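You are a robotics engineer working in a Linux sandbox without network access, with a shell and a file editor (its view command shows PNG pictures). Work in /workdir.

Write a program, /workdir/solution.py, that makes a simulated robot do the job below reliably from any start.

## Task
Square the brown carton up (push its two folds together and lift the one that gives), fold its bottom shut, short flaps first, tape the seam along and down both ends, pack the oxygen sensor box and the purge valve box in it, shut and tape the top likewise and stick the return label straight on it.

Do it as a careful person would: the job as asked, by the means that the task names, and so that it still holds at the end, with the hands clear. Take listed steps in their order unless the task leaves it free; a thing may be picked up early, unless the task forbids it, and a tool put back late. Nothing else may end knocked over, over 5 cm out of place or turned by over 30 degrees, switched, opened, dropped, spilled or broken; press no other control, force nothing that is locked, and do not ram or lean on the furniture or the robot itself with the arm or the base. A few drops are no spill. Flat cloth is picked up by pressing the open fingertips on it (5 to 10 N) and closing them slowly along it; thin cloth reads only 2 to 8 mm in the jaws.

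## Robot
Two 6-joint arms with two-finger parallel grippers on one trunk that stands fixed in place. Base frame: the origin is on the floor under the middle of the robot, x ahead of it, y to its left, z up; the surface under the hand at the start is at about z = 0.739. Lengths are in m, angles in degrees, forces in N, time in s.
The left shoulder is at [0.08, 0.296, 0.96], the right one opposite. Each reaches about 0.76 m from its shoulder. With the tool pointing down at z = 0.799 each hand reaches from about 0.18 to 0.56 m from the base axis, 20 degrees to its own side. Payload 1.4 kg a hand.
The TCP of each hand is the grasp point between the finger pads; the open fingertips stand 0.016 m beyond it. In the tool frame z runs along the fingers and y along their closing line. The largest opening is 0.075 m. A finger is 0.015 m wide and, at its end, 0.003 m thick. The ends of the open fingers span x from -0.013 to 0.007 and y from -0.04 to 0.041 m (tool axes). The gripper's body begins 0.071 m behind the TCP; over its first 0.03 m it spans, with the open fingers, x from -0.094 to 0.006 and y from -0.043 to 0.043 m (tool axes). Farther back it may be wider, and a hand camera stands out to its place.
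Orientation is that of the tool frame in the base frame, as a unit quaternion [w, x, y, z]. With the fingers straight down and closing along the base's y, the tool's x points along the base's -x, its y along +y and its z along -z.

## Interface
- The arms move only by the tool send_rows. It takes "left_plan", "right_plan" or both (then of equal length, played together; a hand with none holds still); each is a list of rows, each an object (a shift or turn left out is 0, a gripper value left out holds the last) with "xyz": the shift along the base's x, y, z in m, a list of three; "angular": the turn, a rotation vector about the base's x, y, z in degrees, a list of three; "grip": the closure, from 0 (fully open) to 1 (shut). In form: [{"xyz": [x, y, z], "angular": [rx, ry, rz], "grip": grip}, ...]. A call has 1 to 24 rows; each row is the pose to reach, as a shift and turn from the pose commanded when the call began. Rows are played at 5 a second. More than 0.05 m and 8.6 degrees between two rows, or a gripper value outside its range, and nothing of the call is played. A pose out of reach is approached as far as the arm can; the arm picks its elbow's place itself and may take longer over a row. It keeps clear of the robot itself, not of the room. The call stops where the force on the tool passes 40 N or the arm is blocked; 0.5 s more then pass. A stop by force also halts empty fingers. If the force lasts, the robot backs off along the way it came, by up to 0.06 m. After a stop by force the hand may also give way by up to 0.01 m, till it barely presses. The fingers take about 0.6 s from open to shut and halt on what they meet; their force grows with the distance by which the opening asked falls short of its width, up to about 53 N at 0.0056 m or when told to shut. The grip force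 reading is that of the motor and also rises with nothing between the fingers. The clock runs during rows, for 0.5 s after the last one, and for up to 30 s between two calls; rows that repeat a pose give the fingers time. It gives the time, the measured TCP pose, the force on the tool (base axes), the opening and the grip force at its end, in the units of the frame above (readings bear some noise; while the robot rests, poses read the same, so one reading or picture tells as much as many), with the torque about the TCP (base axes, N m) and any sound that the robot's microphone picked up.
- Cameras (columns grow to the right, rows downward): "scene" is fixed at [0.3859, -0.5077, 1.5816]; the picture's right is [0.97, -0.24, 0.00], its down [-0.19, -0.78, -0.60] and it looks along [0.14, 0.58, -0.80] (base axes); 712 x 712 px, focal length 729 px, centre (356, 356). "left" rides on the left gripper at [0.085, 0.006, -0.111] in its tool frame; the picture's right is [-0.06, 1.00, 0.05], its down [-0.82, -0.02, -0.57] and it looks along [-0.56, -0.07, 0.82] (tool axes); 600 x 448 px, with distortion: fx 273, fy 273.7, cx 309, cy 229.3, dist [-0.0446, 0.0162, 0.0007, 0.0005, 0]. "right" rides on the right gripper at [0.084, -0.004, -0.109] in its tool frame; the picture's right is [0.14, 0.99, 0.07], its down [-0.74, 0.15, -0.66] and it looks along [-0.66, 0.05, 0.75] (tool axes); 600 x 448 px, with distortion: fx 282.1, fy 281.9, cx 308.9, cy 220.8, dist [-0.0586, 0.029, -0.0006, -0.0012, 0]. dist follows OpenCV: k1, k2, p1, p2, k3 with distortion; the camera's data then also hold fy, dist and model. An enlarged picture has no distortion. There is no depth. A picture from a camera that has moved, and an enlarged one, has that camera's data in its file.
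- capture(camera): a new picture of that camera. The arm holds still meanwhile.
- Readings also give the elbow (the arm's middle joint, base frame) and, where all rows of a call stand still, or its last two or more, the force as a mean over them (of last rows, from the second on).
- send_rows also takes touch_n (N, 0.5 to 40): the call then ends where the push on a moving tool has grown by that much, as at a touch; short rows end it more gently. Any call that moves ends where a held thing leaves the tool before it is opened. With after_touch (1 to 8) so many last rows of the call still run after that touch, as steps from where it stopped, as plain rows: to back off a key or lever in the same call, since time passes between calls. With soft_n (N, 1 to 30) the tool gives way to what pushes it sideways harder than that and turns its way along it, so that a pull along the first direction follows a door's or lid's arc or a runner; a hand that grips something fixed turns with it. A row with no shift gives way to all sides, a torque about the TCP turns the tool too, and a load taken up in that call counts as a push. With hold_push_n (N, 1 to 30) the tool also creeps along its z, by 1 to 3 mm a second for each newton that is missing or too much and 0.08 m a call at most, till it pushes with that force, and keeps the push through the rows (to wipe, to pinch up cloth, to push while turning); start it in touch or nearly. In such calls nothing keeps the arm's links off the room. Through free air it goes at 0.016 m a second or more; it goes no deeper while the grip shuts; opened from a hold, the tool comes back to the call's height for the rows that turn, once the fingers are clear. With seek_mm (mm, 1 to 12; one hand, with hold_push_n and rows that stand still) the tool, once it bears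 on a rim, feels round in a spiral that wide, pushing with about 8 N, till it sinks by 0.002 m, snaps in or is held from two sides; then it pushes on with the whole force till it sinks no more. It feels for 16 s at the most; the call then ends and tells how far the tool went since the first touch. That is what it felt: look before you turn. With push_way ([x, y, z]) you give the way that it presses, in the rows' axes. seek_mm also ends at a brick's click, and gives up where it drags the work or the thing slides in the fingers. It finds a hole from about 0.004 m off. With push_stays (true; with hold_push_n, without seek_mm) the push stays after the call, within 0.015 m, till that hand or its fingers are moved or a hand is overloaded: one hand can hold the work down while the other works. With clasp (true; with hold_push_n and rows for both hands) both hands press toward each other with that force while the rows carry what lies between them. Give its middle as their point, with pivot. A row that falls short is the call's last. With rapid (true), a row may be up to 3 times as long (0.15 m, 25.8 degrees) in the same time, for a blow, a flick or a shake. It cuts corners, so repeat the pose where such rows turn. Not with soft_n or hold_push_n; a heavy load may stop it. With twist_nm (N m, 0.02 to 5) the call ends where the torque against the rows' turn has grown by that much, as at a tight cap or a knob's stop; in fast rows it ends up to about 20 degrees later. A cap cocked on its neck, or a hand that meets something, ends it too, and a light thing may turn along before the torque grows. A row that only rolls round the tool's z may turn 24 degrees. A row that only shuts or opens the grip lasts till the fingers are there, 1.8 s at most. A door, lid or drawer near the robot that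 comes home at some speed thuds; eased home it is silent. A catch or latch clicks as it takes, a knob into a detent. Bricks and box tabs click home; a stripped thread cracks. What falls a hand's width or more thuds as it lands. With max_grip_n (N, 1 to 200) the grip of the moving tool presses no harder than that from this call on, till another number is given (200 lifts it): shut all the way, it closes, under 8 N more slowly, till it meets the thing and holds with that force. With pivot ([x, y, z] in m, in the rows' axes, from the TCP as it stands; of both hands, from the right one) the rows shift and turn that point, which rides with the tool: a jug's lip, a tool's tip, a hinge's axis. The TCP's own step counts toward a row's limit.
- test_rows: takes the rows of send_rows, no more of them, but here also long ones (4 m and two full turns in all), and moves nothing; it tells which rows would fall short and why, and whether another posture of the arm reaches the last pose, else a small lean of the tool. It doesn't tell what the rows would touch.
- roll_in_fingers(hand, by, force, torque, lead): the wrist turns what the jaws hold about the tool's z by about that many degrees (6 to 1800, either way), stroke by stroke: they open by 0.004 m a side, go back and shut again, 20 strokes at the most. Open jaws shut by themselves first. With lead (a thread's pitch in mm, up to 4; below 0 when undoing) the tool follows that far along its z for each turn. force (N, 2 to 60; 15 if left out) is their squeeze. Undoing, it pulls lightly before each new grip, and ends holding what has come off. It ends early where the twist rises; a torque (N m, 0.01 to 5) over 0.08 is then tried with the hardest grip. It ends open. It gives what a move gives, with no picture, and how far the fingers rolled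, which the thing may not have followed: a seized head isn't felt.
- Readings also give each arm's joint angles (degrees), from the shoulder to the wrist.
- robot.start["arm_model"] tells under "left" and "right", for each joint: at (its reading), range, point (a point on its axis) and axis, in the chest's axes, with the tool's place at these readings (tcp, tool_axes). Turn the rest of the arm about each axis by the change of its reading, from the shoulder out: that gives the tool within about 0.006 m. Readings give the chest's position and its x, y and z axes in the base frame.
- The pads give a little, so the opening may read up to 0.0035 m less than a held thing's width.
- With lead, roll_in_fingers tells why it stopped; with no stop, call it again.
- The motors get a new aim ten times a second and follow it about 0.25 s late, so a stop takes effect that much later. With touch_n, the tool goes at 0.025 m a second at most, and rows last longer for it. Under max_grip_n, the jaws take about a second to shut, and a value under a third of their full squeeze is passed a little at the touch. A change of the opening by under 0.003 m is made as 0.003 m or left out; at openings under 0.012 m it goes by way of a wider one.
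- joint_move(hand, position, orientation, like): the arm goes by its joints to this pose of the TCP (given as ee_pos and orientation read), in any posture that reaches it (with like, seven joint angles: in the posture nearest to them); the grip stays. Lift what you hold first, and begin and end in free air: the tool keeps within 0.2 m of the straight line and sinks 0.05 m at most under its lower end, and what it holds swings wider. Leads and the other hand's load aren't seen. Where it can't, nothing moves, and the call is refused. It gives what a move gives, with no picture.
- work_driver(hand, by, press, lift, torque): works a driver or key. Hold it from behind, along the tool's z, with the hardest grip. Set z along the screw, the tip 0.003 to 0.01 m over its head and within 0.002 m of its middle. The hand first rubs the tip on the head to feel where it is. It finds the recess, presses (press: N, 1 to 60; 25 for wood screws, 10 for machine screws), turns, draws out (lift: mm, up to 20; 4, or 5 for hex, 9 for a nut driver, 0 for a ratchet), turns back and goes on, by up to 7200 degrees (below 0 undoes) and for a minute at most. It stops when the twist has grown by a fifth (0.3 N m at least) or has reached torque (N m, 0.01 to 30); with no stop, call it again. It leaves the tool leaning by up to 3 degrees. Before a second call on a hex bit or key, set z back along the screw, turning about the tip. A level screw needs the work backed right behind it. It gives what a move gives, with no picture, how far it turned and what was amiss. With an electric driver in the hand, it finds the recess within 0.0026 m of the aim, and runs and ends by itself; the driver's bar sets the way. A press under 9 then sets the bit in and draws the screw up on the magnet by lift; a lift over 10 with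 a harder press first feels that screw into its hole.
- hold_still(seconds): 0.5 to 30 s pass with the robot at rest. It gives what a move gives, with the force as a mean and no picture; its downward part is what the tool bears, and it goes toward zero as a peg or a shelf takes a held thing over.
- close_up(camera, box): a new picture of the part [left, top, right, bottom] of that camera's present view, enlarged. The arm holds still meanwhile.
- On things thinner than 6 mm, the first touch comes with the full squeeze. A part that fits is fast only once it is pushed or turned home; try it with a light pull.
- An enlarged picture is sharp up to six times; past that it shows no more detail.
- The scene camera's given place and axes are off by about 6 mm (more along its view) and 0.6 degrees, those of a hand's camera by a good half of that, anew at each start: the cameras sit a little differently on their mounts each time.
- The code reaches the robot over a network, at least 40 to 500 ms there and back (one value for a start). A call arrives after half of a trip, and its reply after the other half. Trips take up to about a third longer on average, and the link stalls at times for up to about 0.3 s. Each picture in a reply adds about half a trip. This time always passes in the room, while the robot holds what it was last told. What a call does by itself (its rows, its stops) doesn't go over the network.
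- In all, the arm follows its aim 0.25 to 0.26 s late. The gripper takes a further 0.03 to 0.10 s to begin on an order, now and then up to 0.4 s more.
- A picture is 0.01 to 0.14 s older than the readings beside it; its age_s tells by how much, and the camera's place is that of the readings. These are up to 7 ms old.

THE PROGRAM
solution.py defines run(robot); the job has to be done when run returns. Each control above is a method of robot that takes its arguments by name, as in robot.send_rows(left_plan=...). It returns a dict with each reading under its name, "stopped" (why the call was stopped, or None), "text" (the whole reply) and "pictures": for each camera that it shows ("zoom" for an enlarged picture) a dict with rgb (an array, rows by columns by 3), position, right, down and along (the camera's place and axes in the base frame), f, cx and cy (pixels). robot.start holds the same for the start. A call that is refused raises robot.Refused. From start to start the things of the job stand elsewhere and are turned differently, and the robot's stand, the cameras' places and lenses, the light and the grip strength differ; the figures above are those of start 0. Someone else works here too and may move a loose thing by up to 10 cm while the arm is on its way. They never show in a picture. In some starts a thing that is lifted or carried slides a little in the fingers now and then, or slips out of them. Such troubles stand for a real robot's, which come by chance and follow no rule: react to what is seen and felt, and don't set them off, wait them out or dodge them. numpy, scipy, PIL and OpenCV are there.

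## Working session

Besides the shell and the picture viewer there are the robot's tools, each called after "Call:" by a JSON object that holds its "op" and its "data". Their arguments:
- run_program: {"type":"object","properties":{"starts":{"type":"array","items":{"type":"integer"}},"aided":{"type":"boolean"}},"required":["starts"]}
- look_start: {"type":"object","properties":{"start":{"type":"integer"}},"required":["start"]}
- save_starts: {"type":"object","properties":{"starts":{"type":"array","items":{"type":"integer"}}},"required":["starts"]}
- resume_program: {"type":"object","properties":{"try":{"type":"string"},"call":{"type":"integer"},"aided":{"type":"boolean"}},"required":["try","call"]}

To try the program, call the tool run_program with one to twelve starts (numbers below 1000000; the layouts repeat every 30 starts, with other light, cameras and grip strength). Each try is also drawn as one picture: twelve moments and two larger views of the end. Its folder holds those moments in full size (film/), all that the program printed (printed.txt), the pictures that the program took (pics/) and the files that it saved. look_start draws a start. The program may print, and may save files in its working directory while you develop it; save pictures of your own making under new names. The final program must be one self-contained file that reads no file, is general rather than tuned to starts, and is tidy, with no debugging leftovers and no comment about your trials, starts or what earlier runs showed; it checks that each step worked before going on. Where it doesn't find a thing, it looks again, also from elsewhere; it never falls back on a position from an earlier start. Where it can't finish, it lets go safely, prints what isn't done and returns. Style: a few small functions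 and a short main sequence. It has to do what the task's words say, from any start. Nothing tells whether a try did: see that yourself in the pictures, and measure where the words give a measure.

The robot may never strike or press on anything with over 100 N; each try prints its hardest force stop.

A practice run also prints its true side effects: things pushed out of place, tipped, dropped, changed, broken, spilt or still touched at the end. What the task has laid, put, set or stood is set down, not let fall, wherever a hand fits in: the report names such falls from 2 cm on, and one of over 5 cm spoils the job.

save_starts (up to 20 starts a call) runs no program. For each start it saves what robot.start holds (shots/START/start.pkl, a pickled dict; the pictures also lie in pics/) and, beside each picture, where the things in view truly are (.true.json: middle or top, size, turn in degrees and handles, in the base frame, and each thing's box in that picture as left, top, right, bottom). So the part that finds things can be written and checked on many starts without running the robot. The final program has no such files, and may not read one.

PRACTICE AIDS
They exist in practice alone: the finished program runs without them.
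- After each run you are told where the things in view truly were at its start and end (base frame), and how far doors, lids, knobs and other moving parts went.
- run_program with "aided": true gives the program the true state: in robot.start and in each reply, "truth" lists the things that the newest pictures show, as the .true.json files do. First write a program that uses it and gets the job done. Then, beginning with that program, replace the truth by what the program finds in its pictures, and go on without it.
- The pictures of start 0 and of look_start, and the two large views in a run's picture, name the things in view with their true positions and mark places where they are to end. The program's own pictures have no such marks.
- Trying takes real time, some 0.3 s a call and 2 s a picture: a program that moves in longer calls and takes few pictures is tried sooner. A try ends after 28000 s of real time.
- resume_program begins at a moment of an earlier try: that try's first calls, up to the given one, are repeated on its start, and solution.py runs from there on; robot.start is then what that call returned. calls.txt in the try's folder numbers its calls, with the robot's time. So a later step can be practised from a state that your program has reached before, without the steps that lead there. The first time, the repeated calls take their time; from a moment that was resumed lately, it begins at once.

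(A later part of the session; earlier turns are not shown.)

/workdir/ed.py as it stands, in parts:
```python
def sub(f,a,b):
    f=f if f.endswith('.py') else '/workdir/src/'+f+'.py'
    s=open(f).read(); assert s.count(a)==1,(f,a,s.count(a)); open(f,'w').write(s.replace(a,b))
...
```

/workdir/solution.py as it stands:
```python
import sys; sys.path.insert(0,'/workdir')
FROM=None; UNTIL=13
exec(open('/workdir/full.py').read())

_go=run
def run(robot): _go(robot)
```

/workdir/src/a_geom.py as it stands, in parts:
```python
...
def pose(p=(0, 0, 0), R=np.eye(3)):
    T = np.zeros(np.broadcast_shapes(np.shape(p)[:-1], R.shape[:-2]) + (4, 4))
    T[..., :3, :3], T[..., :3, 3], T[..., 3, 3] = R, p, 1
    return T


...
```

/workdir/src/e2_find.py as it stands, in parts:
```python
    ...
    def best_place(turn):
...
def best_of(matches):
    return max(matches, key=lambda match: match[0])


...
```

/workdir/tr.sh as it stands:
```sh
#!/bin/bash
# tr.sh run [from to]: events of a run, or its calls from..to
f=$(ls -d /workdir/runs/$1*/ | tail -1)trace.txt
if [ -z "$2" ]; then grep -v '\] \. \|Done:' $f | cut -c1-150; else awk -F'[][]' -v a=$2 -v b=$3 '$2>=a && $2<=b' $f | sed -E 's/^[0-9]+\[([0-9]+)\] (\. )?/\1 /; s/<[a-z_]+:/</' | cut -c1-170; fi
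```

```bash
cd /workdir && cat src/j_tape.py src/k_pack.py src/l_label.py
```

```text
# -------------------------------------------------------------------- taping

ROLLER, ROLLER_RADIUS = vec(0.1425, -0.051, 0), 0.012
GUN_BALLS = np.array([(0.04 + 0.026 * cosd(a), 0.009 + 0.026 * sind(a), 0, 0.032) for a in range(0, 360, 60)]
                     + [(x, -0.0175, 0, 0.02) for x in (-0.135, -0.1, -0.065)]
                     + [(0.105, -0.03, 0, 0.028), (0.1425, -0.051, 0.014, 0.013), (0.1425, -0.051, -0.014, 0.013)])
HUB, HUB_RADII = vec(0.0377, 0.0074, 0.0215), vec(0.0366, 0.0534)


def gun_grasp(camera_way):
    """The hand's pose on the gun's handle, with its camera toward the roller (1) or away from it (-1)."""
    return fingertip(vec(-0.04 + 0.008 * camera_way, -0.0175, -0.016), aim(vec(0.35 - 0.25 * camera_way, 0, -1), camera_way * X))


def gun_risk(bench, frame, camera_way):
    blocks, T = bench.blocks(without=["gun"]), frame @ gun_grasp(camera_way)
    return sum(risk("right", shifted(T, up * Z), blocks, None, 0.05) for up in (0, 0.07))


def true_grasp(view, grasp):
    """How the hand holds the gun, going by the dark ring round its hub and by the rim of its tape roll."""
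    spokes = HUB + (rot(Z, np.arange(0, 360, 5)) @ X)[:, None] * np.arange(0.01, 0.085, 0.00025)[:, None]
    x, rows = np.zeros(4), np.arange(len(spokes))

    def gun(x):
        return view.tool @ pose(x[:3], rot(Y, x[3])) @ inv(grasp)

    def misses(x):
        eye = pose(-HUB) @ inv(gun(x)) @ view.frame
        rays = view.bearings(marks) @ eye[:3, :3].T
        return 3000 * (length(eye[:3, 3] - rays * eye[2, 3] / rays[:, 2:]).reshape(-1, 2) - HUB_RADII).ravel()

    for _ in range(4):
        pixels = view.pixels(apply(gun(x), spokes))
        tones = sample(view.tones, pixels, np.nan)
        darkness = np.nan_to_num(np.minimum(tones[:, :-16], tones[:, 16:]) - tones[:, 8:-8])[..., 0]
        ring, change = darkness.argmax(1), np.nan_to_num(length(tones[:, 11:-5] - tones[:, 5:-11]))
        rim = (change * (abs(np.arange(change.shape[1]) - ring[:, None] - 65) < 20)).argmax(1)
        marks = np.stack([pixels[rows, ring + 8], pixels[rows, rim + 8]], 1)[darkness.max(1) > 0.4 * darkness.max()]
        x = fit(misses, np.zeros(4), (0.01, 0.003, 0.01, 10), (10, 3, 1), x)
    if np.sum(abs(misses(x)) < 2) < 25:
        raise Failed("the tape gun has turned in the hand")
    return inv(gun(x)) @ view.tool


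def hold_gun(bench, grasp):
    bench.loads["right"] = "gun", grasp
    bench.arms["right"].carry(4.4, apply(inv(grasp), 0.02 * X), apply(inv(grasp), ROLLER),
                              np.c_[apply(inv(grasp), GUN_BALLS[:, :3]), GUN_BALLS[:, 3]])


def take_gun(bench, camera_way):
    grasp = bench.reach_for("gun", "right", lambda: gun_grasp(camera_way()), 0.07, 0.2)
    bench.homes.setdefault("gun", bench.things["gun"][0])
    bench.take("gun", "right", grasp, 0.022, 200)
    hold_gun(bench, grasp)
    bench.arms.move(0.1, right=shifted(bench.arms["right"].goal, 0.04 * Z))


def put_gun(bench, place):
    grasp = bench.loads["right"][1]
    bench.go("right", shifted(place @ grasp, 0.05 * Z))
    if grasp[0, 0] > 0:
        with suppress(Failed):
            grasp = true_grasp(View(bench.arms, "right"), grasp)
    bench.arms.move(0.06, right=[shifted(place @ grasp, 0.03 * Z), place @ grasp])
    bench.release("right", place, 0.052)
    bench.arms.move(right=shifted(place @ grasp, 0.07 * Z))


def move_gun(bench, place):
    take_gun(bench, lambda: min((-1, 1), key=lambda way: gun_risk(bench, np.array([bench.things["gun"][0], place]), way).sum()))
    put_gun(bench, place)


def park_gun(bench):
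    """Sees to it that the gun lies out of the carton's way, and so that the hand can take it for taping."""
    frame = bench.things["gun"][0]
    if gun_risk(bench, frame, 1) + crowding(bench, "gun", frame, 0.02) > 0.7:
        move_gun(bench, free_place(bench, "gun", 0.035, (0.25, -0.78, 0), (0.55, -0.42, 100),
                                   lambda T: gun_risk(bench, T, 1) + gun_risk(bench, T, -1)))


def return_gun(bench):
    if not close_to(bench.things["gun"][0], bench.homes["gun"], 0.015, 8):
        move_gun(bench, bench.homes["gun"])
    bench.find("gun", "right", [])
    if not close_to(bench.things["gun"][0], bench.homes["gun"], 0.025, 12):
        raise Failed("the tape gun is not back in its place")


def hold_beside_seam(bench, strokes):
    """Presses the carton down with the left hand, out of the way of the right one at these poses."""
    arms, face = bench.arms, bench.carton.face()
    blocks, passing = bench.blocks(), bench.balls("right", *strokes)

    def hold(x):
        return fingertip(apply(face, vec(x[..., 0], x[..., 1], 0.002)), leaning(*x[..., 2:].T))

    x = search(lambda x: risk("left", hold(x), blocks, passing) + 0.3 * hold(x)[:, 2, 2],
                     (-0.085, 0.05, -40, -70, -120), (0, 0.065, 50, 0, 60))
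    arms.move(left=arms["left"].goal)
    arms.move(grips=dict(left=1), left=arms["left"].goal @ pose(-0.03 * Z))
    bench.go("left", shifted(hold(x), 0.02 * Z))
    arms.move(0.05, left=hold(x))
    arms.press(left=-22 * Z)


def tape_seam(bench):
    """Rolls the tape up the right end, along the seam and down the left end, and cuts it there."""
    arms, face, end, stray = bench.arms, bench.carton.face(), LONG / 2 + BOARD + ROLLER_RADIUS, np.zeros(3)

    def gun(along, up, raised):
        return face @ pose((along, 0, up) - stray, rot(X, 90) @ rot(Z, -raised)) @ pose(-ROLLER) @ bench.loads["right"][1]

    def roll(push_along, push_up, *places):
        arms.move(0.05, push=dict(right=face[:3, :3] @ (push_along, 0, push_up)),
                  right=[gun(*place) for place in places] or [arms["right"].goal] * 2)
        stray[1] = 0.6 * stray[1] + 0.6 * (apply(inv(face), arms["right"].tip())[1] + 0.003)
        return "rip" in arms.reply.get("heard", "")

    bench.go("right", gun(end + 0.025, -0.05, 100))
    hold_gun(bench, true_grasp(View(arms, "right"), bench.loads["right"][1]))
    roll(0, 0, (end + 0.015, -0.05, 100))
    roll(0, 0, (end, -0.05, 100))
    begun = roll(-7, 0) or roll(-9, 0)
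    if not (roll(-7.5, 0.6, (end, -0.008, 100)) or begun):
        raise Failed("the tape does not take")
    roll(-1, 0.3)
    roll(-0.3, 0, (end - 0.002, 0.004, 95), (end - 0.012, 0.014, 90), (end - 0.024, 0.014, 85))
    roll(0, -8)
    roll(-0.5, -8, (0.06, ROLLER_RADIUS, 80))
    rest = ((0, ROLLER_RADIUS, 80), (-0.06, ROLLER_RADIUS, 78), (0.024 - end, ROLLER_RADIUS, 75),
            (-end, -0.012, 35), (-end, -0.05, 35), (-end, -0.047, 58))
    hold_beside_seam(bench, [gun(*place) for place in rest])
    for place in rest[:3]:
        roll(-0.5, -8, place)
    roll(0, -0.5)
    roll(0, 0, (0.01 - end, ROLLER_RADIUS, 55), (-0.002 - end, 0.002, 40), rest[3])
    roll(7, 0)
    roll(7, -0.5, rest[4])
    roll(3.5, 0, rest[5])
    roll(0, 0, (-end - 0.025, -0.047, 50))
    bench.withdraw("left")
    roll(0, 0, (-end - 0.03, 0.04, 50))


def seam_is_taped(bench):
    """Looks from both ends, and then from above, for a strip that is redder than the card on either side of it."""
    face, downs = bench.carton.face(), (-0.015, -0.025, -0.035)
    spots = np.array([(x, 0, 0) for x in np.linspace(-0.11, 0.11, 12)] + [(s * (LONG / 2 + BOARD), 0, z) for s in (-1, 1) for z in downs])
    points = apply(face, spots[:, None] + vec(0, (-0.008, 0, 0.008, -0.05, -0.04, 0.04, 0.05), 0))
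    taped = np.zeros(len(spots), bool)
    for steep in (0.7, 2.5):
        for hand in HANDS:
            view = bench.look(hand, apply(face, (-0.12 * SIDE[hand], 0, -0.03)), face[:3, :3] @ (-SIDE[hand], 0, steep), 0.25)
            pixels = view.pixels(points)
            redness = np.log(sample(cv2.GaussianBlur(view.rgb, (0, 0), 1.5), pixels) + 6.0) @ (1, -1, 0)
            shown = ~sample(view.hidden, pixels[:, 1], 1).astype(bool) & (SIDE[hand] * spots[:, 0] < LONG / 2)
            taped |= shown & (np.median(redness[:, :3], 1) - np.median(redness[:, 3:], 1) > 0.06)
        if taped.all():
            return True
    return False


def shut_and_tape(bench):
    park_gun(bench)
    fold_long_flaps(bench)
    take_gun(bench, lambda: 1)
    tape_seam(bench)
    put_gun(bench, bench.things["gun"][0])
    bench.see_carton()
    if not (bench.carton.is_shut() and seam_is_taped(bench)):
        raise Failed("the seam is not taped from end to end")
    bench.carton = bench.carton.folded(range(4), 90)


# -------------------------------------------------------------------- packing

def box_balls(half, grasp):
    r = half[2] / 2
    middles = [(x, y * (half[1] - r), z * r) for x in np.linspace(r - half[0], half[0] - r, 5) for y in (-1, 1) for z in (-1, 1)]
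    return np.c_[apply(inv(grasp), middles), np.full(len(middles), r)]


def plan_box_grasp(bench, name, place):
    """A grasp of a box that suits both where it is and where it is to go: the hand's poses on it, here and there."""
    frame, half = bench.things[name]
    blocks = bench.blocks(without=[name])

    def poses(x):
        offset, tilt, lean, first, second = x.T
        grasp = fingertip(vec(offset * (half[0] - 0.02), 0, half[2] - 0.022), rot(Y, tilt) @ aim(-Z, X))
        return turned(Z, 180 * (first > 0)) @ turned(X, lean) @ grasp, turned(Z, 180 * (second > 0)) @ grasp

    def cost(x):
        return (x[:, 2] / 12) ** 2 + 0.2 * x[:, 0] ** 2 + sum(
            risk("left", shifted(T @ grasp, up * Z), blocks, None, 2 * half[1] + spare, (), 0)
            for T, grasp, spare in zip((frame, place), poses(x), (0.02, 0.008)) for up in (0, 0.03))

    x = search(cost, (-1, -35, -18, -1, -1), (1, 35, 18, 1, 1), 200)
    return poses(x)


def plan_rise(bench, hand, T, height, width, held=()):
    """Poses that lift the hand out of a narrow place, leaning as the arm's reach asks."""
    blocks, shares = bench.blocks(), np.linspace(0, 1, 7)

    def poses(x):
        return [fingertip(apply(T, FINGER_END) + vec(s * x[..., 0], s * x[..., 1], 0.025 + s * (height - 0.025)),
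                          from_turn(s * x[..., 2:]) @ T[:3, :3]) for s in shares]

    def cost(x):
        return sum(risk(hand, stop, blocks, None, width, held, 0) for stop in poses(x)[1:]) + 0.3 * np.sum((x / bound) ** 2, 1)

    bound = vec(0.08, 0.08, 45, 45, 45)
    x = search(cost, -bound, bound, 120, 6)
    return poses(x)


def move_box(bench, name, place, height):
    """Takes a box and sets it down at a place, coming from that height over it."""
    arms, half, plans = bench.arms, bench.things[name][1], []

    def plan():
        plans.append(plan_box_grasp(bench, name, place))
        return plans[-1][0]

    bench.take(name, "left", bench.reach_for(name, "left", plan, 0.05, 0), 2 * half[1], 14)
    grasp, width = plans[-1][1], 2 * half[1] + 0.008
    arms["left"].carry(1.2, inv(grasp)[:3, 3], balls=box_balls(half, grasp))
    arms.move(0.08, left=shifted(arms["left"].goal, 0.04 * Z))
    rise = plan_rise(bench, "left", place @ grasp, height, width, arms["left"].held)
    bench.go("left", rise[-1])
    arms.move(0.09, 25, left=rise[-2::-1])
    arms.move(0.04, left=place @ grasp)
    bench.release("left", place, width)
    arms.move(0.12, left=rise)


def clear_boxes(bench):
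    """Sets boxes aside that lie where the carton needs room."""
    for name in sorted(BOXES, key=lambda name: -bench.things[name][0][1, 3]):
        def awkward(T):
            return ((length(T[..., :2, 3] - arm_foot("left")[:2]) - 0.38) / 0.12) ** 4

        if crowding(bench, name, bench.things[name][0], 0.04, False) > 0.7:
            move_box(bench, name, free_place(bench, name, 0.065, (0.25, 0.05, -90), (0.56, 0.5, 90), awkward), 0.05)


def pack(bench, name):
    """Stacks the boxes crosswise in the middle, where the short flaps can swing past them."""
    height = bench.things[name][1][2] + 2 * bench.things["green"][1][2] * (name == "blue")
    place = bench.carton.face() @ pose((BOARD - DEEP + height) * Z, rot(Z, 90 * (name == "blue")))
    for slack in (0.004, 0.006, 0.012) if name == "green" else (0.015, 0.02):
        move_box(bench, name, place, bench.level + DEEP + FLAP + 0.025 + bench.things[name][1][2] - place[2, 3])
        bench.find(name, "left", [bench.look("left", place[:3, 3], Z, 0.33)])
        if close_to(bench.things[name][0], place, slack, 12):
            return
    raise Failed(f"the {NAMES[name]} does not lie right in the carton")


# ----------------------------------------------------------------- labelling

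PINCH = vec(-0.043, 0, 0)


def laying_down(place):
    """The label's frames on its way onto a place: its far end, which droops, comes down first."""
    stops = ((-0.04, 0.09, 8), (-0.016, 0.075, 8), (-0.016, 0.066, 8), (-0.034, 0.04, 5), (-0.042, 0.008, 3))
    return [place @ pose((along, 0, height), rot(Y, slope)) @ pose(-PINCH) for along, height, slope in stops]


def plan_label_grasp(bench, place):
    """A pinch of the label's free end that suits both the feeder and the place."""
    label, blocks = bench.things["label"][0], bench.blocks(without=["label"])
    frames = [label, label @ pose(-0.04 * X), label @ pose((-0.03, 0, 0.1))] + laying_down(place)[::2]

    def grasp(x):
        return fingertip(PINCH, rot(Z, x[..., 0]) @ rot(Y, x[..., 1]) @ aim(X, np.sign(x[..., 2:]) * Y))

    def cost(x):
        return sum(risk("left", frame @ grasp(x), blocks, None, 0.01, (), 12) for frame in frames) \
            + (x[:, 0] / 70) ** 2 + ((x[:, 1] - 22) / 35) ** 2

    x = search(cost, (-70, 15, -1), (70, 50, 1), 60, 5)
    return grasp(x)


def dab(bench, points):
    """Presses the right fingertip on points of the carton, one after the other, and stays on the last."""
    arms, scene = bench.arms, (bench.blocks(), bench.balls("left"))
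    for T in plan_stroke("right", points, [scene] * len(points), lambda T, k: 1 + T[:, 2, 2]):
        if arms["right"].push.any():
            arms.move(right=shifted(arms["right"].goal, 0.02 * Z))
        bench.go("right", shifted(T, 0.02 * Z), 1)
        arms.move(0.05, right=T)
        arms.press(right=-8 * Z)


def stick_label(bench):
    arms, place = bench.arms, bench.carton.face() @ pose(0.043 * Y)
    bench.things["label"] = bench.things["feeder"][0] @ pose((-0.026, 0, FEEDER[2])), LABEL
    bench.find("label", "left", [])
    grasp = plan_label_grasp(bench, place)
    bench.go("left", bench.things["label"][0] @ pose(-0.04 * X) @ grasp, 0.65)
    label = bench.things.pop("label")[0]
    arms.move(0.05, left=label @ grasp)
    arms.grip("left", 1)
    drooping = apply(inv(grasp) @ pose(PINCH, rot(Y, 15)), vec((0.03, 0.06, 0.085), 0, 0))
    arms["left"].carry(balls=np.c_[drooping, np.full(3, 0.035)])
    arms.move(0.05, left=[label @ pose(shift) @ grasp for shift in ((-0.01, 0, 0.02), (-0.03, 0, 0.1))])
    way = [frame @ grasp for frame in laying_down(place)]
    bench.go("left", way[0])
    arms.move(0.05, left=way[1:])
    arms["left"].carry()
    dab(bench, [apply(place, (0.03, 0, 0.002))])
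    arms.grip("left", 0.85)
    arms.move(0.04, left=shifted(way[-1], place[:3, :3] @ (-0.048, 0, 0.004)))
    bench.withdraw("left")
    dab(bench, apply(place, [(along, across, 0.002) for along in (0.045, 0, -0.045) for across in (-0.024, 0.024)]))
    bench.withdraw("right")
    bench.things["label"] = place, LABEL
    bench.find("label", "left", [], 0.08)
    if not close_to(bench.things["label"][0], place, 0.03, 8):
        raise Failed("the label is not straight on the carton")
```

```bash
cd /workdir && cat src/e2_find.py; cat full.py; cat xp.py
```

```text
# ------------------------------------------------------------ finding things

CELL = 0.005
GROUND = vec(*np.mgrid[0.1:1.0:CELL, -1.0:0.7:CELL], 0)


def top_view(views, colour, points):
    """From -1 to 1 for each point of a grid: how surely the views show that colour there."""
    total, count = 0, 0.2
    for view in views:
        pixels = view.pixels(points)
        seen = sample(view.hidden, pixels, 1) == 0
        total, count = total + seen * (2 * sample(view.coloured(colour), pixels) - 1), count + seen
    return cv2.GaussianBlur(total / count, (0, 0), 0.8)


def locate(views, colour, blocks, near, radius, sectors):
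    """For each sector of turns: the frame around `near` in which the blocks' plan shows best. The best comes first."""
    plans = [apply(T, corners(CELL / 2 - half, half - CELL / 2)) @ near[:3, :3].T for T, half in blocks]
    layer = top_view(views, colour, GROUND + (near[2, 3] + plans[0][:, 2].max()) * Z)
    reach, afar = int(length(np.array(plans)).max() / CELL) + 5, length(GROUND[..., :2] - near[:2, 3]) > radius

    def best_place(turn):
        inside = np.zeros((2 * reach + 1,) * 2, np.uint8)
        for plan in plans:
            cells = np.round(apply(turned(Z, turn), plan)[:, 1::-1] / CELL + reach)
            cv2.fillConvexPoly(inside, cv2.convexHull(cells.astype(np.int32)), 1)
        ring = cv2.dilate(inside, cv2.getStructuringElement(cv2.MORPH_ELLIPSE, (9, 9))) - inside
        score = cv2.filter2D(layer, -1, inside / inside.sum() - ring / ring.sum()) - 2 * afar
        return score.max(), turn, GROUND.reshape(-1, 3)[score.argmax()] + near[2, 3] * Z

    found = sorted((max(best_place(turn) for turn in range(sector - 25, sector + 35, 5)) for sector in sectors), reverse=True)
    return [pose(place, rot(Z, turn) @ near[:3, :3]) for _, turn, place in found]


def nudged(frame, x):
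    return pose(frame[:3, 3] + x[..., :3], rot(Z, x[..., 3]) @ frame[:3, :3])


def looks_of(name, half):
    """The colour by which a thing is known, and its parts that have it."""
    return {"gun": ("red", GUN_RED), "label": ("white", LABEL_WHITE)}.get(name, (name, [(np.eye(4), 0.98 * half)]))


def match_thing(views, name, frame, half):
    """Fits a thing from a rough frame on: the share that fits, the frame and the half sizes."""
    colour, blocks = looks_of(name, half)
    stretch = 0.06 if name in BOXES and len(views) > 8 else 1e-4
    x, share = fit_shape(views, lambda x: [(nudged(frame, x) @ T, (1 + x[4]) * size) for T, size in blocks],
                         np.zeros(5), (0.015, 0.015, 0.002, 10, stretch), colour)
    return share, nudged(frame, x), (1 + x[4]) * half


def best_of(matches):
    return max(matches, key=lambda match: match[0])


def balance_colours(arms, views, front):
    """Sets each camera's colour cast so that the flat carton shows in the same brown in both."""
    points = apply(front, vec(*np.mgrid[-0.08:0.26:0.04, -0.11:0.12:0.03], 0))
    for hand, arm in arms.items():
        pixels = [(view, view.pixels(points)) for view in views if view.hand == hand]
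        colours = np.concatenate([sample(view.rgb, at)[sample(view.hidden, at, 1) == 0] for view, at in pixels])
        arm.cast = np.log((np.median(colours, 0) + 6) / (168, 136, 95)).astype(np.float32)
    for view in views:
        view.cast, view.maps = arms[view.hand].cast, {}


def table_edges(views, level):
    """Frames on the table's near, left and right edge, with x onto the table."""
    layer = top_view(views, "grey", GROUND + level * Z)

    def edge(rough, shift, turn, first, last):
        def frames(x):
            return rough @ pose(x[..., :1] * X, rot(Z, x[..., 1]))

        def greyness(x, inwards):
            points = np.stack([apply(frames(x), (inwards, y, 0)) for y in np.linspace(first, last, 40)], 1)
            return sample(layer, (points - GROUND[0, 0])[..., 1::-1] / CELL, -0.5).mean(1)

        return frames(search(lambda x: sum(greyness(x, -d) - greyness(x, d) for d in (0.008, 0.016)), (-shift, -turn), (shift, turn)))

    near = edge(pose((0.29, 0, level)), 0.15, 25, -0.6, 0.4)
    return [near, edge(near @ pose((0.15, 0.5, 0), rot(Z, -90)), 0.25, 1, -0.13, 0.13),
            edge(near @ pose((0.15, -0.85, 0), rot(Z, 90)), 0.2, 1, -0.13, 0.13)]
# development wrapper for whole runs; exec'd by solution.py after FROM, UNTIL are set
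import harness,dev,time,pickle,traceback,builtins,glob,shutil
harness.load(globals()); _NAMES=NAMES; exec(open('/workdir/exp.py').read()); TRUE=NAMES; NAMES=_NAMES
TRACE=open('trace.txt','a'); DEV['step']=0
def tr(*a): builtins.print(f"{DEV['step']}[{harness.LOG[0].n}]",*a,file=TRACE,flush=True)
def print(*a):
    tr('!',*a)
    if str(a[0]).startswith(('Trouble','Stopped')): builtins.print(f"{DEV['step']}[{harness.LOG[0].n}]",' '.join(map(str,a))[:70])
harness.print=lambda *a:tr('!',*a)
exec(open('/workdir/costs.py').read())
def ints(a): return ' '.join('%d'%x for x in np.round(a))
def carton_state(guess=False):
    R=DEV['R']
    try:
        e=DEV['B'].carton; t=canon(Carton(*harness.true_carton(R,globals(),None)),e); d=difference(t.frame,e.frame)
        return f"off {ints(d[:3]*1000)}, {ints(d[3:])} op {t.opening:.0f} fl {ints(t.flaps[:4])}"+(f" / {e.opening:.0f} fl {ints(e.flaps[:4])}" if guess else '')
    except Exception as x: return f"at {ints(1000*e.frame[:3,3])} {heading(e.frame[:3,0]):.0f} op {e.opening:.0f} fl {ints(e.flaps)}" if guess else ''
def thing_off(k,frame):
    R=DEV['R']; t=R.truth and R.fresh.get(TRUE[k])
    if not t: return ''
    d=inv(frame)@R.mem['W']@pose(t['centre'],rot(Z,t['yaw']+90*(k=='label'))); return f"{k} off {ints(1000*d[:3,3])}, {wrap(heading(d[:3,0]),180):.0f} tilt {t['tilt']}"
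def caller():
    f=sys._getframe(); out=[]
    while f:
        n=f.f_code.co_filename
        if '/src/' in n and not n.endswith('b_arm.py') and f.f_code.co_name not in('<lambda>','<listcomp>','attempt','run'): out.append(f'{f.f_code.co_name}:{f.f_lineno}')
        f=f.f_back
    return '<'.join(out[:2])
def each_call(name,r):
    if 'B' not in DEV or name=='capture': return
    B=DEV['B']; A=B.arms
    tr('.',caller(),carton_state(),'|',' ; '.join(ints(1000*(a.tip()-apply(a.goal,a.end)))+' F '+ints(a.force) for h in HANDS for a in [noted(A[h],r)]),
       *[thing_off(k,noted(A[h],r).at()@inv(g)) for h,(k,g) in B.loads.items()],r.get('heard',''))
def noted(a,r): b=Arm.__new__(Arm); b.__dict__.update(a.__dict__); b.note(r); return b
def after(cls,name,then):
    f=getattr(cls,name)
    def g(*a,**k): r=f(*a,**k); then(r,*a); return r
    setattr(cls,name,g)
def begun(r,B,*a):
    R=DEV['R']; DEV['B']=B; dev.saveviews(sys._getframe(2).f_locals['views'],R.truth)
    if R.truth:
        c=R.truth['brown carton']; R.mem['C']=C=B.carton.front(); R.mem['W']=C@inv(pose([*c['centre'][:2],c['foot_top_z'][0]],rot(Z,harness.true_yaw(R))))
        tr('calibrated',(1000*(C[:3,3]-[*c['centre'][:2],c['foot_top_z'][0]])).round(),turn_of(R.mem['W'][:3,:3]).round(1))
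after(Bench,'__init__',begun)
after(Bench,'find',lambda r,B,k,*a:tr('found',k,'%.2f'%DEV['share'],thing_off(k,B.things[k][0])))
after(Bench,'see_carton',lambda r,B,*a:tr('seen %.2f'%DEV['share'],carton_state(True)))
after(View,'__init__',lambda r,s,*a:'B' in DEV and pickle.dump(({k:x for k,x in s.__dict__.items() if k not in('tones','maps')},plain(DEV['B']),DEV['R'].truth and DEV['R'].fresh),open(f"view_{DEV['R'].n}.pkl",'wb')))
def shares(f):
    def g(*a,**k):
        r=f(*a,**k); n=DEV['R'].n,f,isinstance(a[1],str) and a[1]; DEV['share']=max(r[0],DEV['share']) if DEV.get('at')==n else r[0]; DEV['at']=n; return r
    return g
match_thing,match_carton=shares(match_thing),shares(match_carton)
def plain(B): return {k:(v.__dict__ if k in('carton','spots') else v) for k,v in B.__dict__.items() if k!='arms'}
def revive(d,A):
    B=Bench.__new__(Bench); B.__dict__.update(d); B.arms=A; B.carton=Carton(**d['carton']); B.spots=Spots.__new__(Spots); B.spots.__dict__.update(d.get('spots',{})); return B
_run,_attempt=run,attempt
def attempt(B,step):
    k=DEV['step']=DEV.get('next',FROM[1] if FROM else 0); DEV['next']=k+1
    pickle.dump((DEV['R'].n,plain(B),{h:a.__dict__ for h,a in B.arms.items()}),open(f'step_{k}.pkl','wb')); tr('STEP',ALL[k][0])
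    _attempt(B,step)
    pickle.dump((DEV['R'].n,plain(B),{h:a.__dict__ for h,a in B.arms.items()}),open(f'step_{k+1}.pkl','wb'))
ALL=STEPS; STEPS=ALL[FROM[1] if FROM else 0:UNTIL]
def run(robot):
    global survey,Arms
    t0=time.time(); shutil.copytree('/workdir/src','src',dirs_exist_ok=True)
    if FROM:
        n,d,arms=pickle.load(open(f'/workdir/runs/{FROM[0]}/step_{FROM[1]}.pkl','rb')); R,A=harness.begin(robot,globals(),FROM[0],n)
        for h in A: A[h].__dict__.update(arms[h]); A[h].note(R.start)
        B=DEV['B']=revive(d,A); survey=lambda arms:B
    else: R,A=harness.begin(robot,globals())
    DEV['R']=R; Arms=lambda robot:A; R.hook=each_call
    try:
        if FROM and 'prepare' in globals(): prepare(B)
        _run(R)
    except Exception: tr('!',traceback.format_exc()); builtins.print(traceback.format_exc()[-300:])
    builtins.print('calls',R.n,'%.0f s real'%(time.time()-t0))
# experiments from any call: exec after RUN, CALL, STEP are set; define act(B,A,R)
import sys; sys.path.insert(0,'/workdir')
FROM=None; UNTIL=0
exec(open('/workdir/full.py').read())
def run(robot):
    n,d,arms=pickle.load(open(f'/workdir/runs/{RUN}/step_{STEP}.pkl','rb')); R,A=harness.begin(robot,globals(),RUN,CALL)
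    B=DEV['B']=revive(d,A); DEV['R']=R; DEV['step']=STEP; shutil.copytree('/workdir/src','src',dirs_exist_ok=True)
    B.carton=canon(Carton(*harness.true_carton(R,globals(),None)),B.carton); R.hook=each_call
    try: act(B,A,R)
    except Exception: tr('!',traceback.format_exc()[-400:])
```

```bash
cd /workdir && python3 - <<'E'
from ed import *
sub('e2_find',"""    found = sorted((max(best_place(turn) for turn in range(sector - 25, sector + 35, 5)) for sector in sectors), reverse=True)
    return [pose(place, rot(Z, turn) @ near[:3, :3]) for _, turn, place in found]""","""    found = [best_of(best_place(turn) for turn in range(sector - 25, sector + 35, 5)) for sector in sectors]
    return [pose(place, rot(Z, turn) @ near[:3, :3]) for _, turn, place in sorted(found, key=lambda match: -match[0])]""")
E
cat ed.py; ./tr.sh 101_start7 | tail -20; ./tr.sh 101_start0 | tail -32
```

```text
def sub(f,a,b):
    f=f if f.endswith('.py') else '/workdir/src/'+f+'.py'
    s=open(f).read(); assert s.count(a)==1,(f,a,s.count(a)); open(f,'w').write(s.replace(a,b))
def put(f,name,new):
    """replaces a top-level function or class, or a method (name with 4 blanks before it)"""
    import re
    f='/workdir/src/'+f+'.py'; s=open(f).read(); ind=name[:len(name)-len(name.lstrip())]
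    m=re.search(r'^%s(def|class) %s\b.*?(?=\n\n+ {0,%d}[^\s]|\Z)'%(ind,name.strip(),len(ind)),s,re.S|re.M); assert m,name
    open(f,'w').write((s[:m.start()]+new.strip('\n')+s[m.end():]).rstrip('\n')+'\n')
0[24] ! Traceback (most recent call last):
  File "<string>", line 74, in run
  File "/workdir/src/m_main.py", line 63, in run
    bench = survey(Arms(robot))
  File "/workdir/src/g2_room.py", line 22, in survey
    front = calibration.level_on(locate(views, "brown", flat, pose((0.45, -0.15, 0.74), rot(Z, -90)), 0.4, (-50, 0, 50))[0])
                                 ~~~~~~^^^^^^^^^^^^^^^^^^^^^^^^^^^^^^^^^^^^^^^^^^^^^^^^^^^^^^^^^^^^^^^^^^^^^^^^^^^^^^^^^
  File "/workdir/src/e2_find.py", line 34, in locate
    found = sorted((max(best_place(turn) for turn in range(sector - 25, sector + 35, 5)) for sector in sectors), reverse=True)
ValueError: The truth value of an array with more than one element is ambiguous. Use a.any() or a.all()

7[358] seen 0.50 off -18 1 -39, 0 76 1 op 91 fl 1 1 2 1 / 91 fl 23 0 10 11
7[358] cost plan_box_grasp [-1.   19.73 -6.1   0.64  0.92] 44.01
7[364] found green 0.53 green off -23 -1 22, -69 tilt 90
7[364] cost plan_box_grasp [-1.   29.11 -3.4   0.78  0.7 ] 50.92
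7[370] found green 0.78 green off 0 -1 -2, 0 tilt 0
7[370] cost plan_box_grasp [ -0.28  35.   -11.37   0.29   0.67] 62.72
7[370] cost way<reach_for left 22/23  spare 1  1.52
7[372] ! [372] left hand out of reach, approached as far as the arm can row 11 (row 11: the arm would meet the other arm; short by 0.009 m and 1.0 deg
7[372] ! Trouble: out of reach
7[373] ! [373] left hand out of reach, approached as far as the arm can row 1 (row 1: the arm would meet the other arm; short by 0.005 m and 1.0 degre
7[375] ! [375] left hand out of reach, approached as far as the arm can row 1 (row 1: the arm would meet the other arm; short by 0.039 m and 1.0 degre
7[377] ! clamp r 1mm 9deg
7[387] seen 0.58 off 27 -9 -86, 1 -13 0 op 89 fl 90 90 90 91 / 91 fl 23 -8 10 11
7[387] cost plan_box_grasp [ -0.38  35.   -18.     0.82   0.52] 210.28
7[389] cost way<turn_to left 0/24  spare 3  0.94
7[392] found green 0.88 green off 1 1 -3, -2 tilt 0
7[392] cost plan_box_grasp [ -1.    18.66 -14.94   0.89   0.57] 186.31
7[392] cost way<reach_for left 23/24  spare 3  0.97
7[395] found green 0.87 green off -2 -1 -2, -0 tilt 0
7[398] cost plan_rise [ 0.08 -0.08 43.6  38.7  10.89] 339.17
7[398] ! Trouble: the left hand does not reach that far
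7[403] ! clamp r 3mm 18deg
7[409] cost way<withdraw left 0/19  spare 1  1.41
7[416] seen 0.59 off -17 0 -39, -2 77 0 op 91 fl 1 1 1 1 / 91 fl 38 -1 10 11
7[416] cost plan_box_grasp [ -1.    19.92 -16.81   0.92   0.58] 46.96
7[418] found green 0.89 green off -1 -2 -1, -0 tilt 0
7[421] cost plan_rise [  0.08   0.02  43.37  44.81 -43.14] 27.22
7[423] ! [423] left hand out of reach, approached as far as the arm can row 17 (row 17: the arm would meet the robot's body; short by 0.01 m and 4.0 d
7[423] ! Trouble: out of reach
7[426] ! [426] left hand out of reach, approached as far as the arm can row 2 (row 2: the arm would meet the robot's body; short by 0.014 m and 0.0 de
7[428] ! clamp r 2mm 13deg
7[438] ! Stopped: a step went wrong five times. Not done: packing the purge valve box, packing the oxygen sensor box, folding the top's short flaps, s
```

```bash
cd /workdir && ./tr.sh 101_start0 | awk -F'[][]' '$2>=295 && $2<=345' | cut -c1-170; ./tr.sh 101_start0 303 318; ls runs/101_start7* runs/101_start0*/ | head -60
```

```text
7[296] found green 0.85 green off -1 1 -1, -1 tilt 0
7[308] found green 0.62 green off -20 -1 23, -35 tilt 90
7[308] cost plan_box_grasp [ 0.07 35.   -0.85  0.95  0.25] 4.53
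7[317] ! Trouble: the purge valve box is not to be seen
7[332] seen 0.72 off 61 2 -39, 1 77 1 op 89 fl 90 90 90 91 / 91 fl 11 0 0 0
7[332] cost plan_box_grasp [ 0.75 35.    4.74  0.86  0.94] 60.88
7[341] ! Trouble: the purge valve box is not to be seen
303 move_box:61<81 off -161 -23 27, -16 62 -18 op 91 fl 1 1 1 1 | 15 -1 33 F 2 0 9 ; -1 1 0 F 0 -2 -1 green off 34 2 -19, 89 tilt 90 
304 release:210<62 off -161 -23 27, -16 62 -18 op 91 fl 1 1 1 1 | 15 -1 33 F 2 2 10 ; -1 1 0 F 0 -2 -1 
305 release:211<62 off -169 -24 24, -18 69 -18 op 91 fl 1 1 1 1 | 9 -1 10 F 1 1 2 ; -1 1 0 F -1 -2 -1 
306 move_box:63<81 off -135 -13 -3, 4 -13 -25 op 91 fl 1 1 0 1 | 1 0 0 F 1 0 -1 ; -1 1 0 F 0 -2 -1 
307 go:125<147 off -135 -13 -3, 4 -13 -25 op 91 fl 1 1 0 1 | 0 1 -1 F -1 0 -1 ; -1 1 0 F 0 -2 -1 
308 found green 0.62 green off -20 -1 23, -35 tilt 90
308 cost plan_box_grasp [ 0.07 35.   -0.85  0.95  0.25] 4.53
309 go:125<192 off -135 -13 -3, 4 -13 -25 op 91 fl 1 1 0 1 | 1 1 1 F 1 0 2 ; -1 1 0 F 0 -2 0 
311 go:125<147 off -135 -13 -3, 4 -13 -25 op 91 fl 1 1 0 1 | 1 -1 1 F -2 4 -1 ; -1 1 0 F 0 -1 0 
313 go:125<147 off -135 -13 -3, 4 -13 -25 op 91 fl 1 1 0 1 | -74 -17 120 F -2 0 -1 ; -1 1 0 F 1 -2 -1 
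314 go:125<147 off -135 -13 -3, 4 -13 -25 op 91 fl 1 1 0 1 | -1 0 0 F -7 -1 0 ; -1 1 0 F 0 -1 -1 
316 go:125<147 off -135 -13 -3, 4 -13 -25 op 91 fl 1 1 0 1 | -1 -1 0 F -6 5 -2 ; -1 1 0 F 0 -2 -1 
317 ! Trouble: the purge valve box is not to be seen
318 let_go:25 off -135 -13 -3, 4 -13 -25 op 91 fl 1 1 0 1 | -1 -1 -3 F -1 1 -1 ; -1 1 0 F 0 -2 -1 
runs/101_start0/:
calls.txt
film
film.png
log.pkl
pics
printed.txt
solution.py
src
step_0.pkl
step_1.pkl
step_2.pkl
step_3.pkl
step_4.pkl
step_5.pkl
step_6.pkl
step_7.pkl
trace.txt
view_110.pkl
view_111.pkl
view_126.pkl
view_127.pkl
view_157.pkl
view_158.pkl
view_172.pkl
view_173.pkl
view_186.pkl
view_187.pkl
view_210.pkl
view_213.pkl
view_215.pkl
view_221.pkl
view_250.pkl
view_257.pkl
view_258.pkl
view_26.pkl
view_260.pkl
view_263.pkl
view_277.pkl
view_278.pkl
view_293.pkl
view_294.pkl
view_296.pkl
view_308.pkl
view_310.pkl
view_312.pkl
view_315.pkl
view_317.pkl
view_331.pkl
view_332.pkl
view_334.pkl
view_337.pkl
view_339.pkl
view_341.pkl
view_353.pkl
view_354.pkl
view_357.pkl
view_358.pkl
view_361.pkl
view_364.pkl
```

```bash
cd /workdir && ./tr.sh 101_start0 258 303
```

```text
258 seen 0.85 off 0 1 0, 0 0 0 op 89 fl 90 94 90 95 / 90 fl 90 90 96 90
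259 go:125<147 off 0 1 0, 0 0 0 op 89 fl 90 94 90 95 | 0 -1 0 F 2 -1 1 ; 0 -1 -1 F 2 -1 0 
261 go:125<147 off 0 1 0, 0 0 0 op 89 fl 90 94 90 95 | -1 0 -1 F 1 -1 0 ; -101 -9 13 F -3 1 -2 
262 go:125<147 off 0 1 0, 0 0 0 op 89 fl 90 94 90 95 | -1 0 -1 F 0 0 1 ; 1 -1 0 F -5 1 0 
263 ! Done: shutting and taping the bottom
263 STEP turning the carton over
264 go:125<35 off 0 1 0, 0 0 0 op 91 fl 2 0 0 0 | 13 6 9 F 1 1 3 ; 1 -1 0 F -4 -1 0 
265 go:125<35 off 0 1 0, 0 0 0 op 91 fl 2 0 0 0 | 1 1 -2 F 1 1 2 ; 1 -1 0 F -3 -1 -1 
266 go:125<35 off 0 1 0, 0 0 0 op 91 fl 2 0 0 0 | 1 1 -2 F 0 0 2 ; 0 -1 0 F 1 -2 1 
267 carry_carton:36<99 off 1 0 0, 0 0 0 op 91 fl 2 0 0 0 | 0 1 0 F -1 2 2 ; 1 -3 1 F 4 -5 -2 
268 carry_carton:37<99 off 1 0 0, 0 0 0 op 91 fl 1 0 0 0 | 0 1 0 F -6 8 1 ; 1 -2 1 F 7 -8 -2 
269 carry_carton:38<99 off -36 -23 12, -40 65 -1 op 91 fl 1 0 0 0 | 2 2 -4 F -5 6 -3 ; 0 0 -3 F 4 -5 -2 
270 carry_carton:39<99 off 14 9 8, -23 89 -28 op 91 fl 1 0 0 0 | -6 -4 -4 F -4 7 0 ; 0 1 -4 F 4 -9 -1 
271 carry_carton:40<99 off 17 8 -44, -24 88 -30 op 91 fl 1 0 0 0 | -2 -2 0 F 0 8 3 ; -1 3 6 F 0 -6 3 
272 carry_carton:41<99 off 17 6 -49, -25 88 -32 op 91 fl 1 0 0 0 | 0 0 0 F 1 0 0 ; -1 0 0 F -2 2 1 
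273 carry_carton:42<99 off 17 6 -49, -25 88 -32 op 91 fl 1 0 0 0 | -1 0 -2 F 2 -1 -2 ; 1 -1 2 F -4 5 1 
274 go:125<147 off -14 0 0, 0 0 -4 op 91 fl 1 0 0 0 | 4 3 -2 F -2 4 -3 ; 1 -1 2 F -2 3 1 
275 go:125<147 off -14 0 0, 0 0 -4 op 91 fl 1 0 0 0 | 0 -1 0 F -1 4 -3 ; 1 -1 2 F -3 2 0 
276 go:125<147 off -14 0 0, 0 0 -4 op 91 fl 1 0 0 0 | 0 -1 0 F -1 4 -2 ; 1 -1 1 F 1 0 0 
278 seen 0.89 off 0 1 0, 0 0 0 op 91 fl 1 0 0 0 / 90 fl 0 0 0 0
279 go:125<35 off 0 1 0, 0 0 0 op 91 fl 1 0 0 0 | 13 -4 20 F -2 0 2 ; 1 0 1 F 1 0 1 
280 go:125<35 off 0 1 0, 0 0 0 op 91 fl 1 0 0 0 | 0 0 0 F 2 1 1 ; 1 0 1 F 2 0 1 
281 go:125<35 off 0 1 0, 0 0 0 op 91 fl 1 0 0 0 | 0 0 0 F 0 1 1 ; 0 -1 0 F 0 1 1 
282 carry_carton:36<99 off 0 1 0, 0 0 0 op 91 fl 1 0 0 0 | 0 0 0 F -3 1 2 ; 0 -1 1 F 2 -2 -2 
283 carry_carton:37<99 off -1 0 0, 0 0 1 op 91 fl 1 5 0 5 | -2 -4 0 F -1 6 -1 ; 0 3 1 F -1 -5 -1 
284 carry_carton:38<99 off -94 7 3, -7 -74 -1 op 89 fl 90 93 90 93 | -6 -5 -3 F 0 4 -3 ; 0 5 1 F 0 -4 -1 
285 carry_carton:39<99 off -56 62 -2, 16 -88 21 op 89 fl 90 93 90 93 | 7 0 -2 F 1 4 -2 ; -4 5 -5 F -3 -3 0 
286 carry_carton:40<99 off -54 61 -36, -14 90 21 op 91 fl 1 11 0 11 | 9 0 2 F -3 5 2 ; -5 6 6 F 0 -3 2 
287 carry_carton:41<99 off -56 59 -36, -16 89 23 op 91 fl 1 3 0 3 | 2 1 2 F 1 2 1 ; -1 1 4 F -4 2 2 
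288 carry_carton:42<99 off -56 59 -36, 16 -89 23 op 89 fl 90 93 90 93 | -1 0 0 F 3 -1 -3 ; 1 -1 2 F -2 2 0 
289 go:125<147 off 1 2 0, 0 0 -2 op 91 fl 1 1 0 1 | 11 14 -7 F 0 2 0 ; 1 -1 2 F -2 2 0 
290 go:125<147 off 1 2 0, 0 0 -2 op 91 fl 1 1 0 1 | 0 0 0 F -2 5 -3 ; 1 -1 2 F -3 2 0 
291 go:125<147 off 1 2 0, 0 0 -2 op 91 fl 1 1 0 1 | 0 0 0 F -1 2 -1 ; 6 -139 -72 F 2 1 1 
292 go:125<147 off 1 2 0, 0 0 -2 op 91 fl 1 1 0 1 | 0 0 0 F -1 2 -3 ; 0 0 0 F 0 -4 -2 
294 seen 0.81 off -1 1 0, 0 0 0 op 91 fl 1 1 0 1 / 91 fl 0 0 0 0
294 ! Done: turning the carton over
294 STEP packing the purge valve box
294 cost plan_box_grasp [-1.   10.86 -0.28  0.63  0.41] 0.85
295 go:125<192 off -1 1 0, 0 0 0 op 91 fl 1 1 0 1 | -1 1 0 F -1 -1 1 ; 0 1 0 F 0 -2 -1 
296 found green 0.85 green off -1 1 -1, -1 tilt 0
297 reach_for:196<54 off -1 1 0, 0 0 0 op 91 fl 1 1 0 1 | -1 1 1 F 0 0 2 ; -1 1 0 F 0 -1 -1 
298 take:202<54 off -1 1 0, 0 0 0 op 91 fl 1 1 0 1 | -2 1 0 F 0 0 0 ; 0 1 0 F 0 -2 -1 green off -2 1 -1, 1 tilt 0 
299 move_box:57<81 off -1 1 0, 0 0 0 op 91 fl 1 1 0 1 | 1 2 1 F 2 1 -3 ; -1 1 0 F -1 -2 0 green off -1 1 -1, 1 tilt 1 
300 go:125<59 off -20 -21 0, 0 0 -6 op 91 fl 1 1 2 1 | 28 17 33 F -4 7 -2 ; -1 1 0 F -1 -2 0 green off 20 5 -33, -58 tilt 80 
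301 go:125<59 off -26 -24 0, 0 0 -7 op 91 fl 1 1 4 1 | 17 6 30 F 2 -1 3 ; -1 1 0 F 0 -3 -1 green off 19 6 -33, -55 tilt 78 
302 move_box:60<81 off -160 -25 28, -14 60 -19 op 91 fl 1 1 1 1 | 17 -6 21 F -5 5 4 ; -1 1 0 F 0 -2 0 green off 25 4 -25, -15 tilt 76 
303 move_box:61<81 off -161 -23 27, -16 62 -18 op 91 fl 1 1 1 1 | 15 -1 33 F 2 0 9 ; -1 1 0 F 0 -2 -1 green off 34 2 -19, 89 tilt 90 
```

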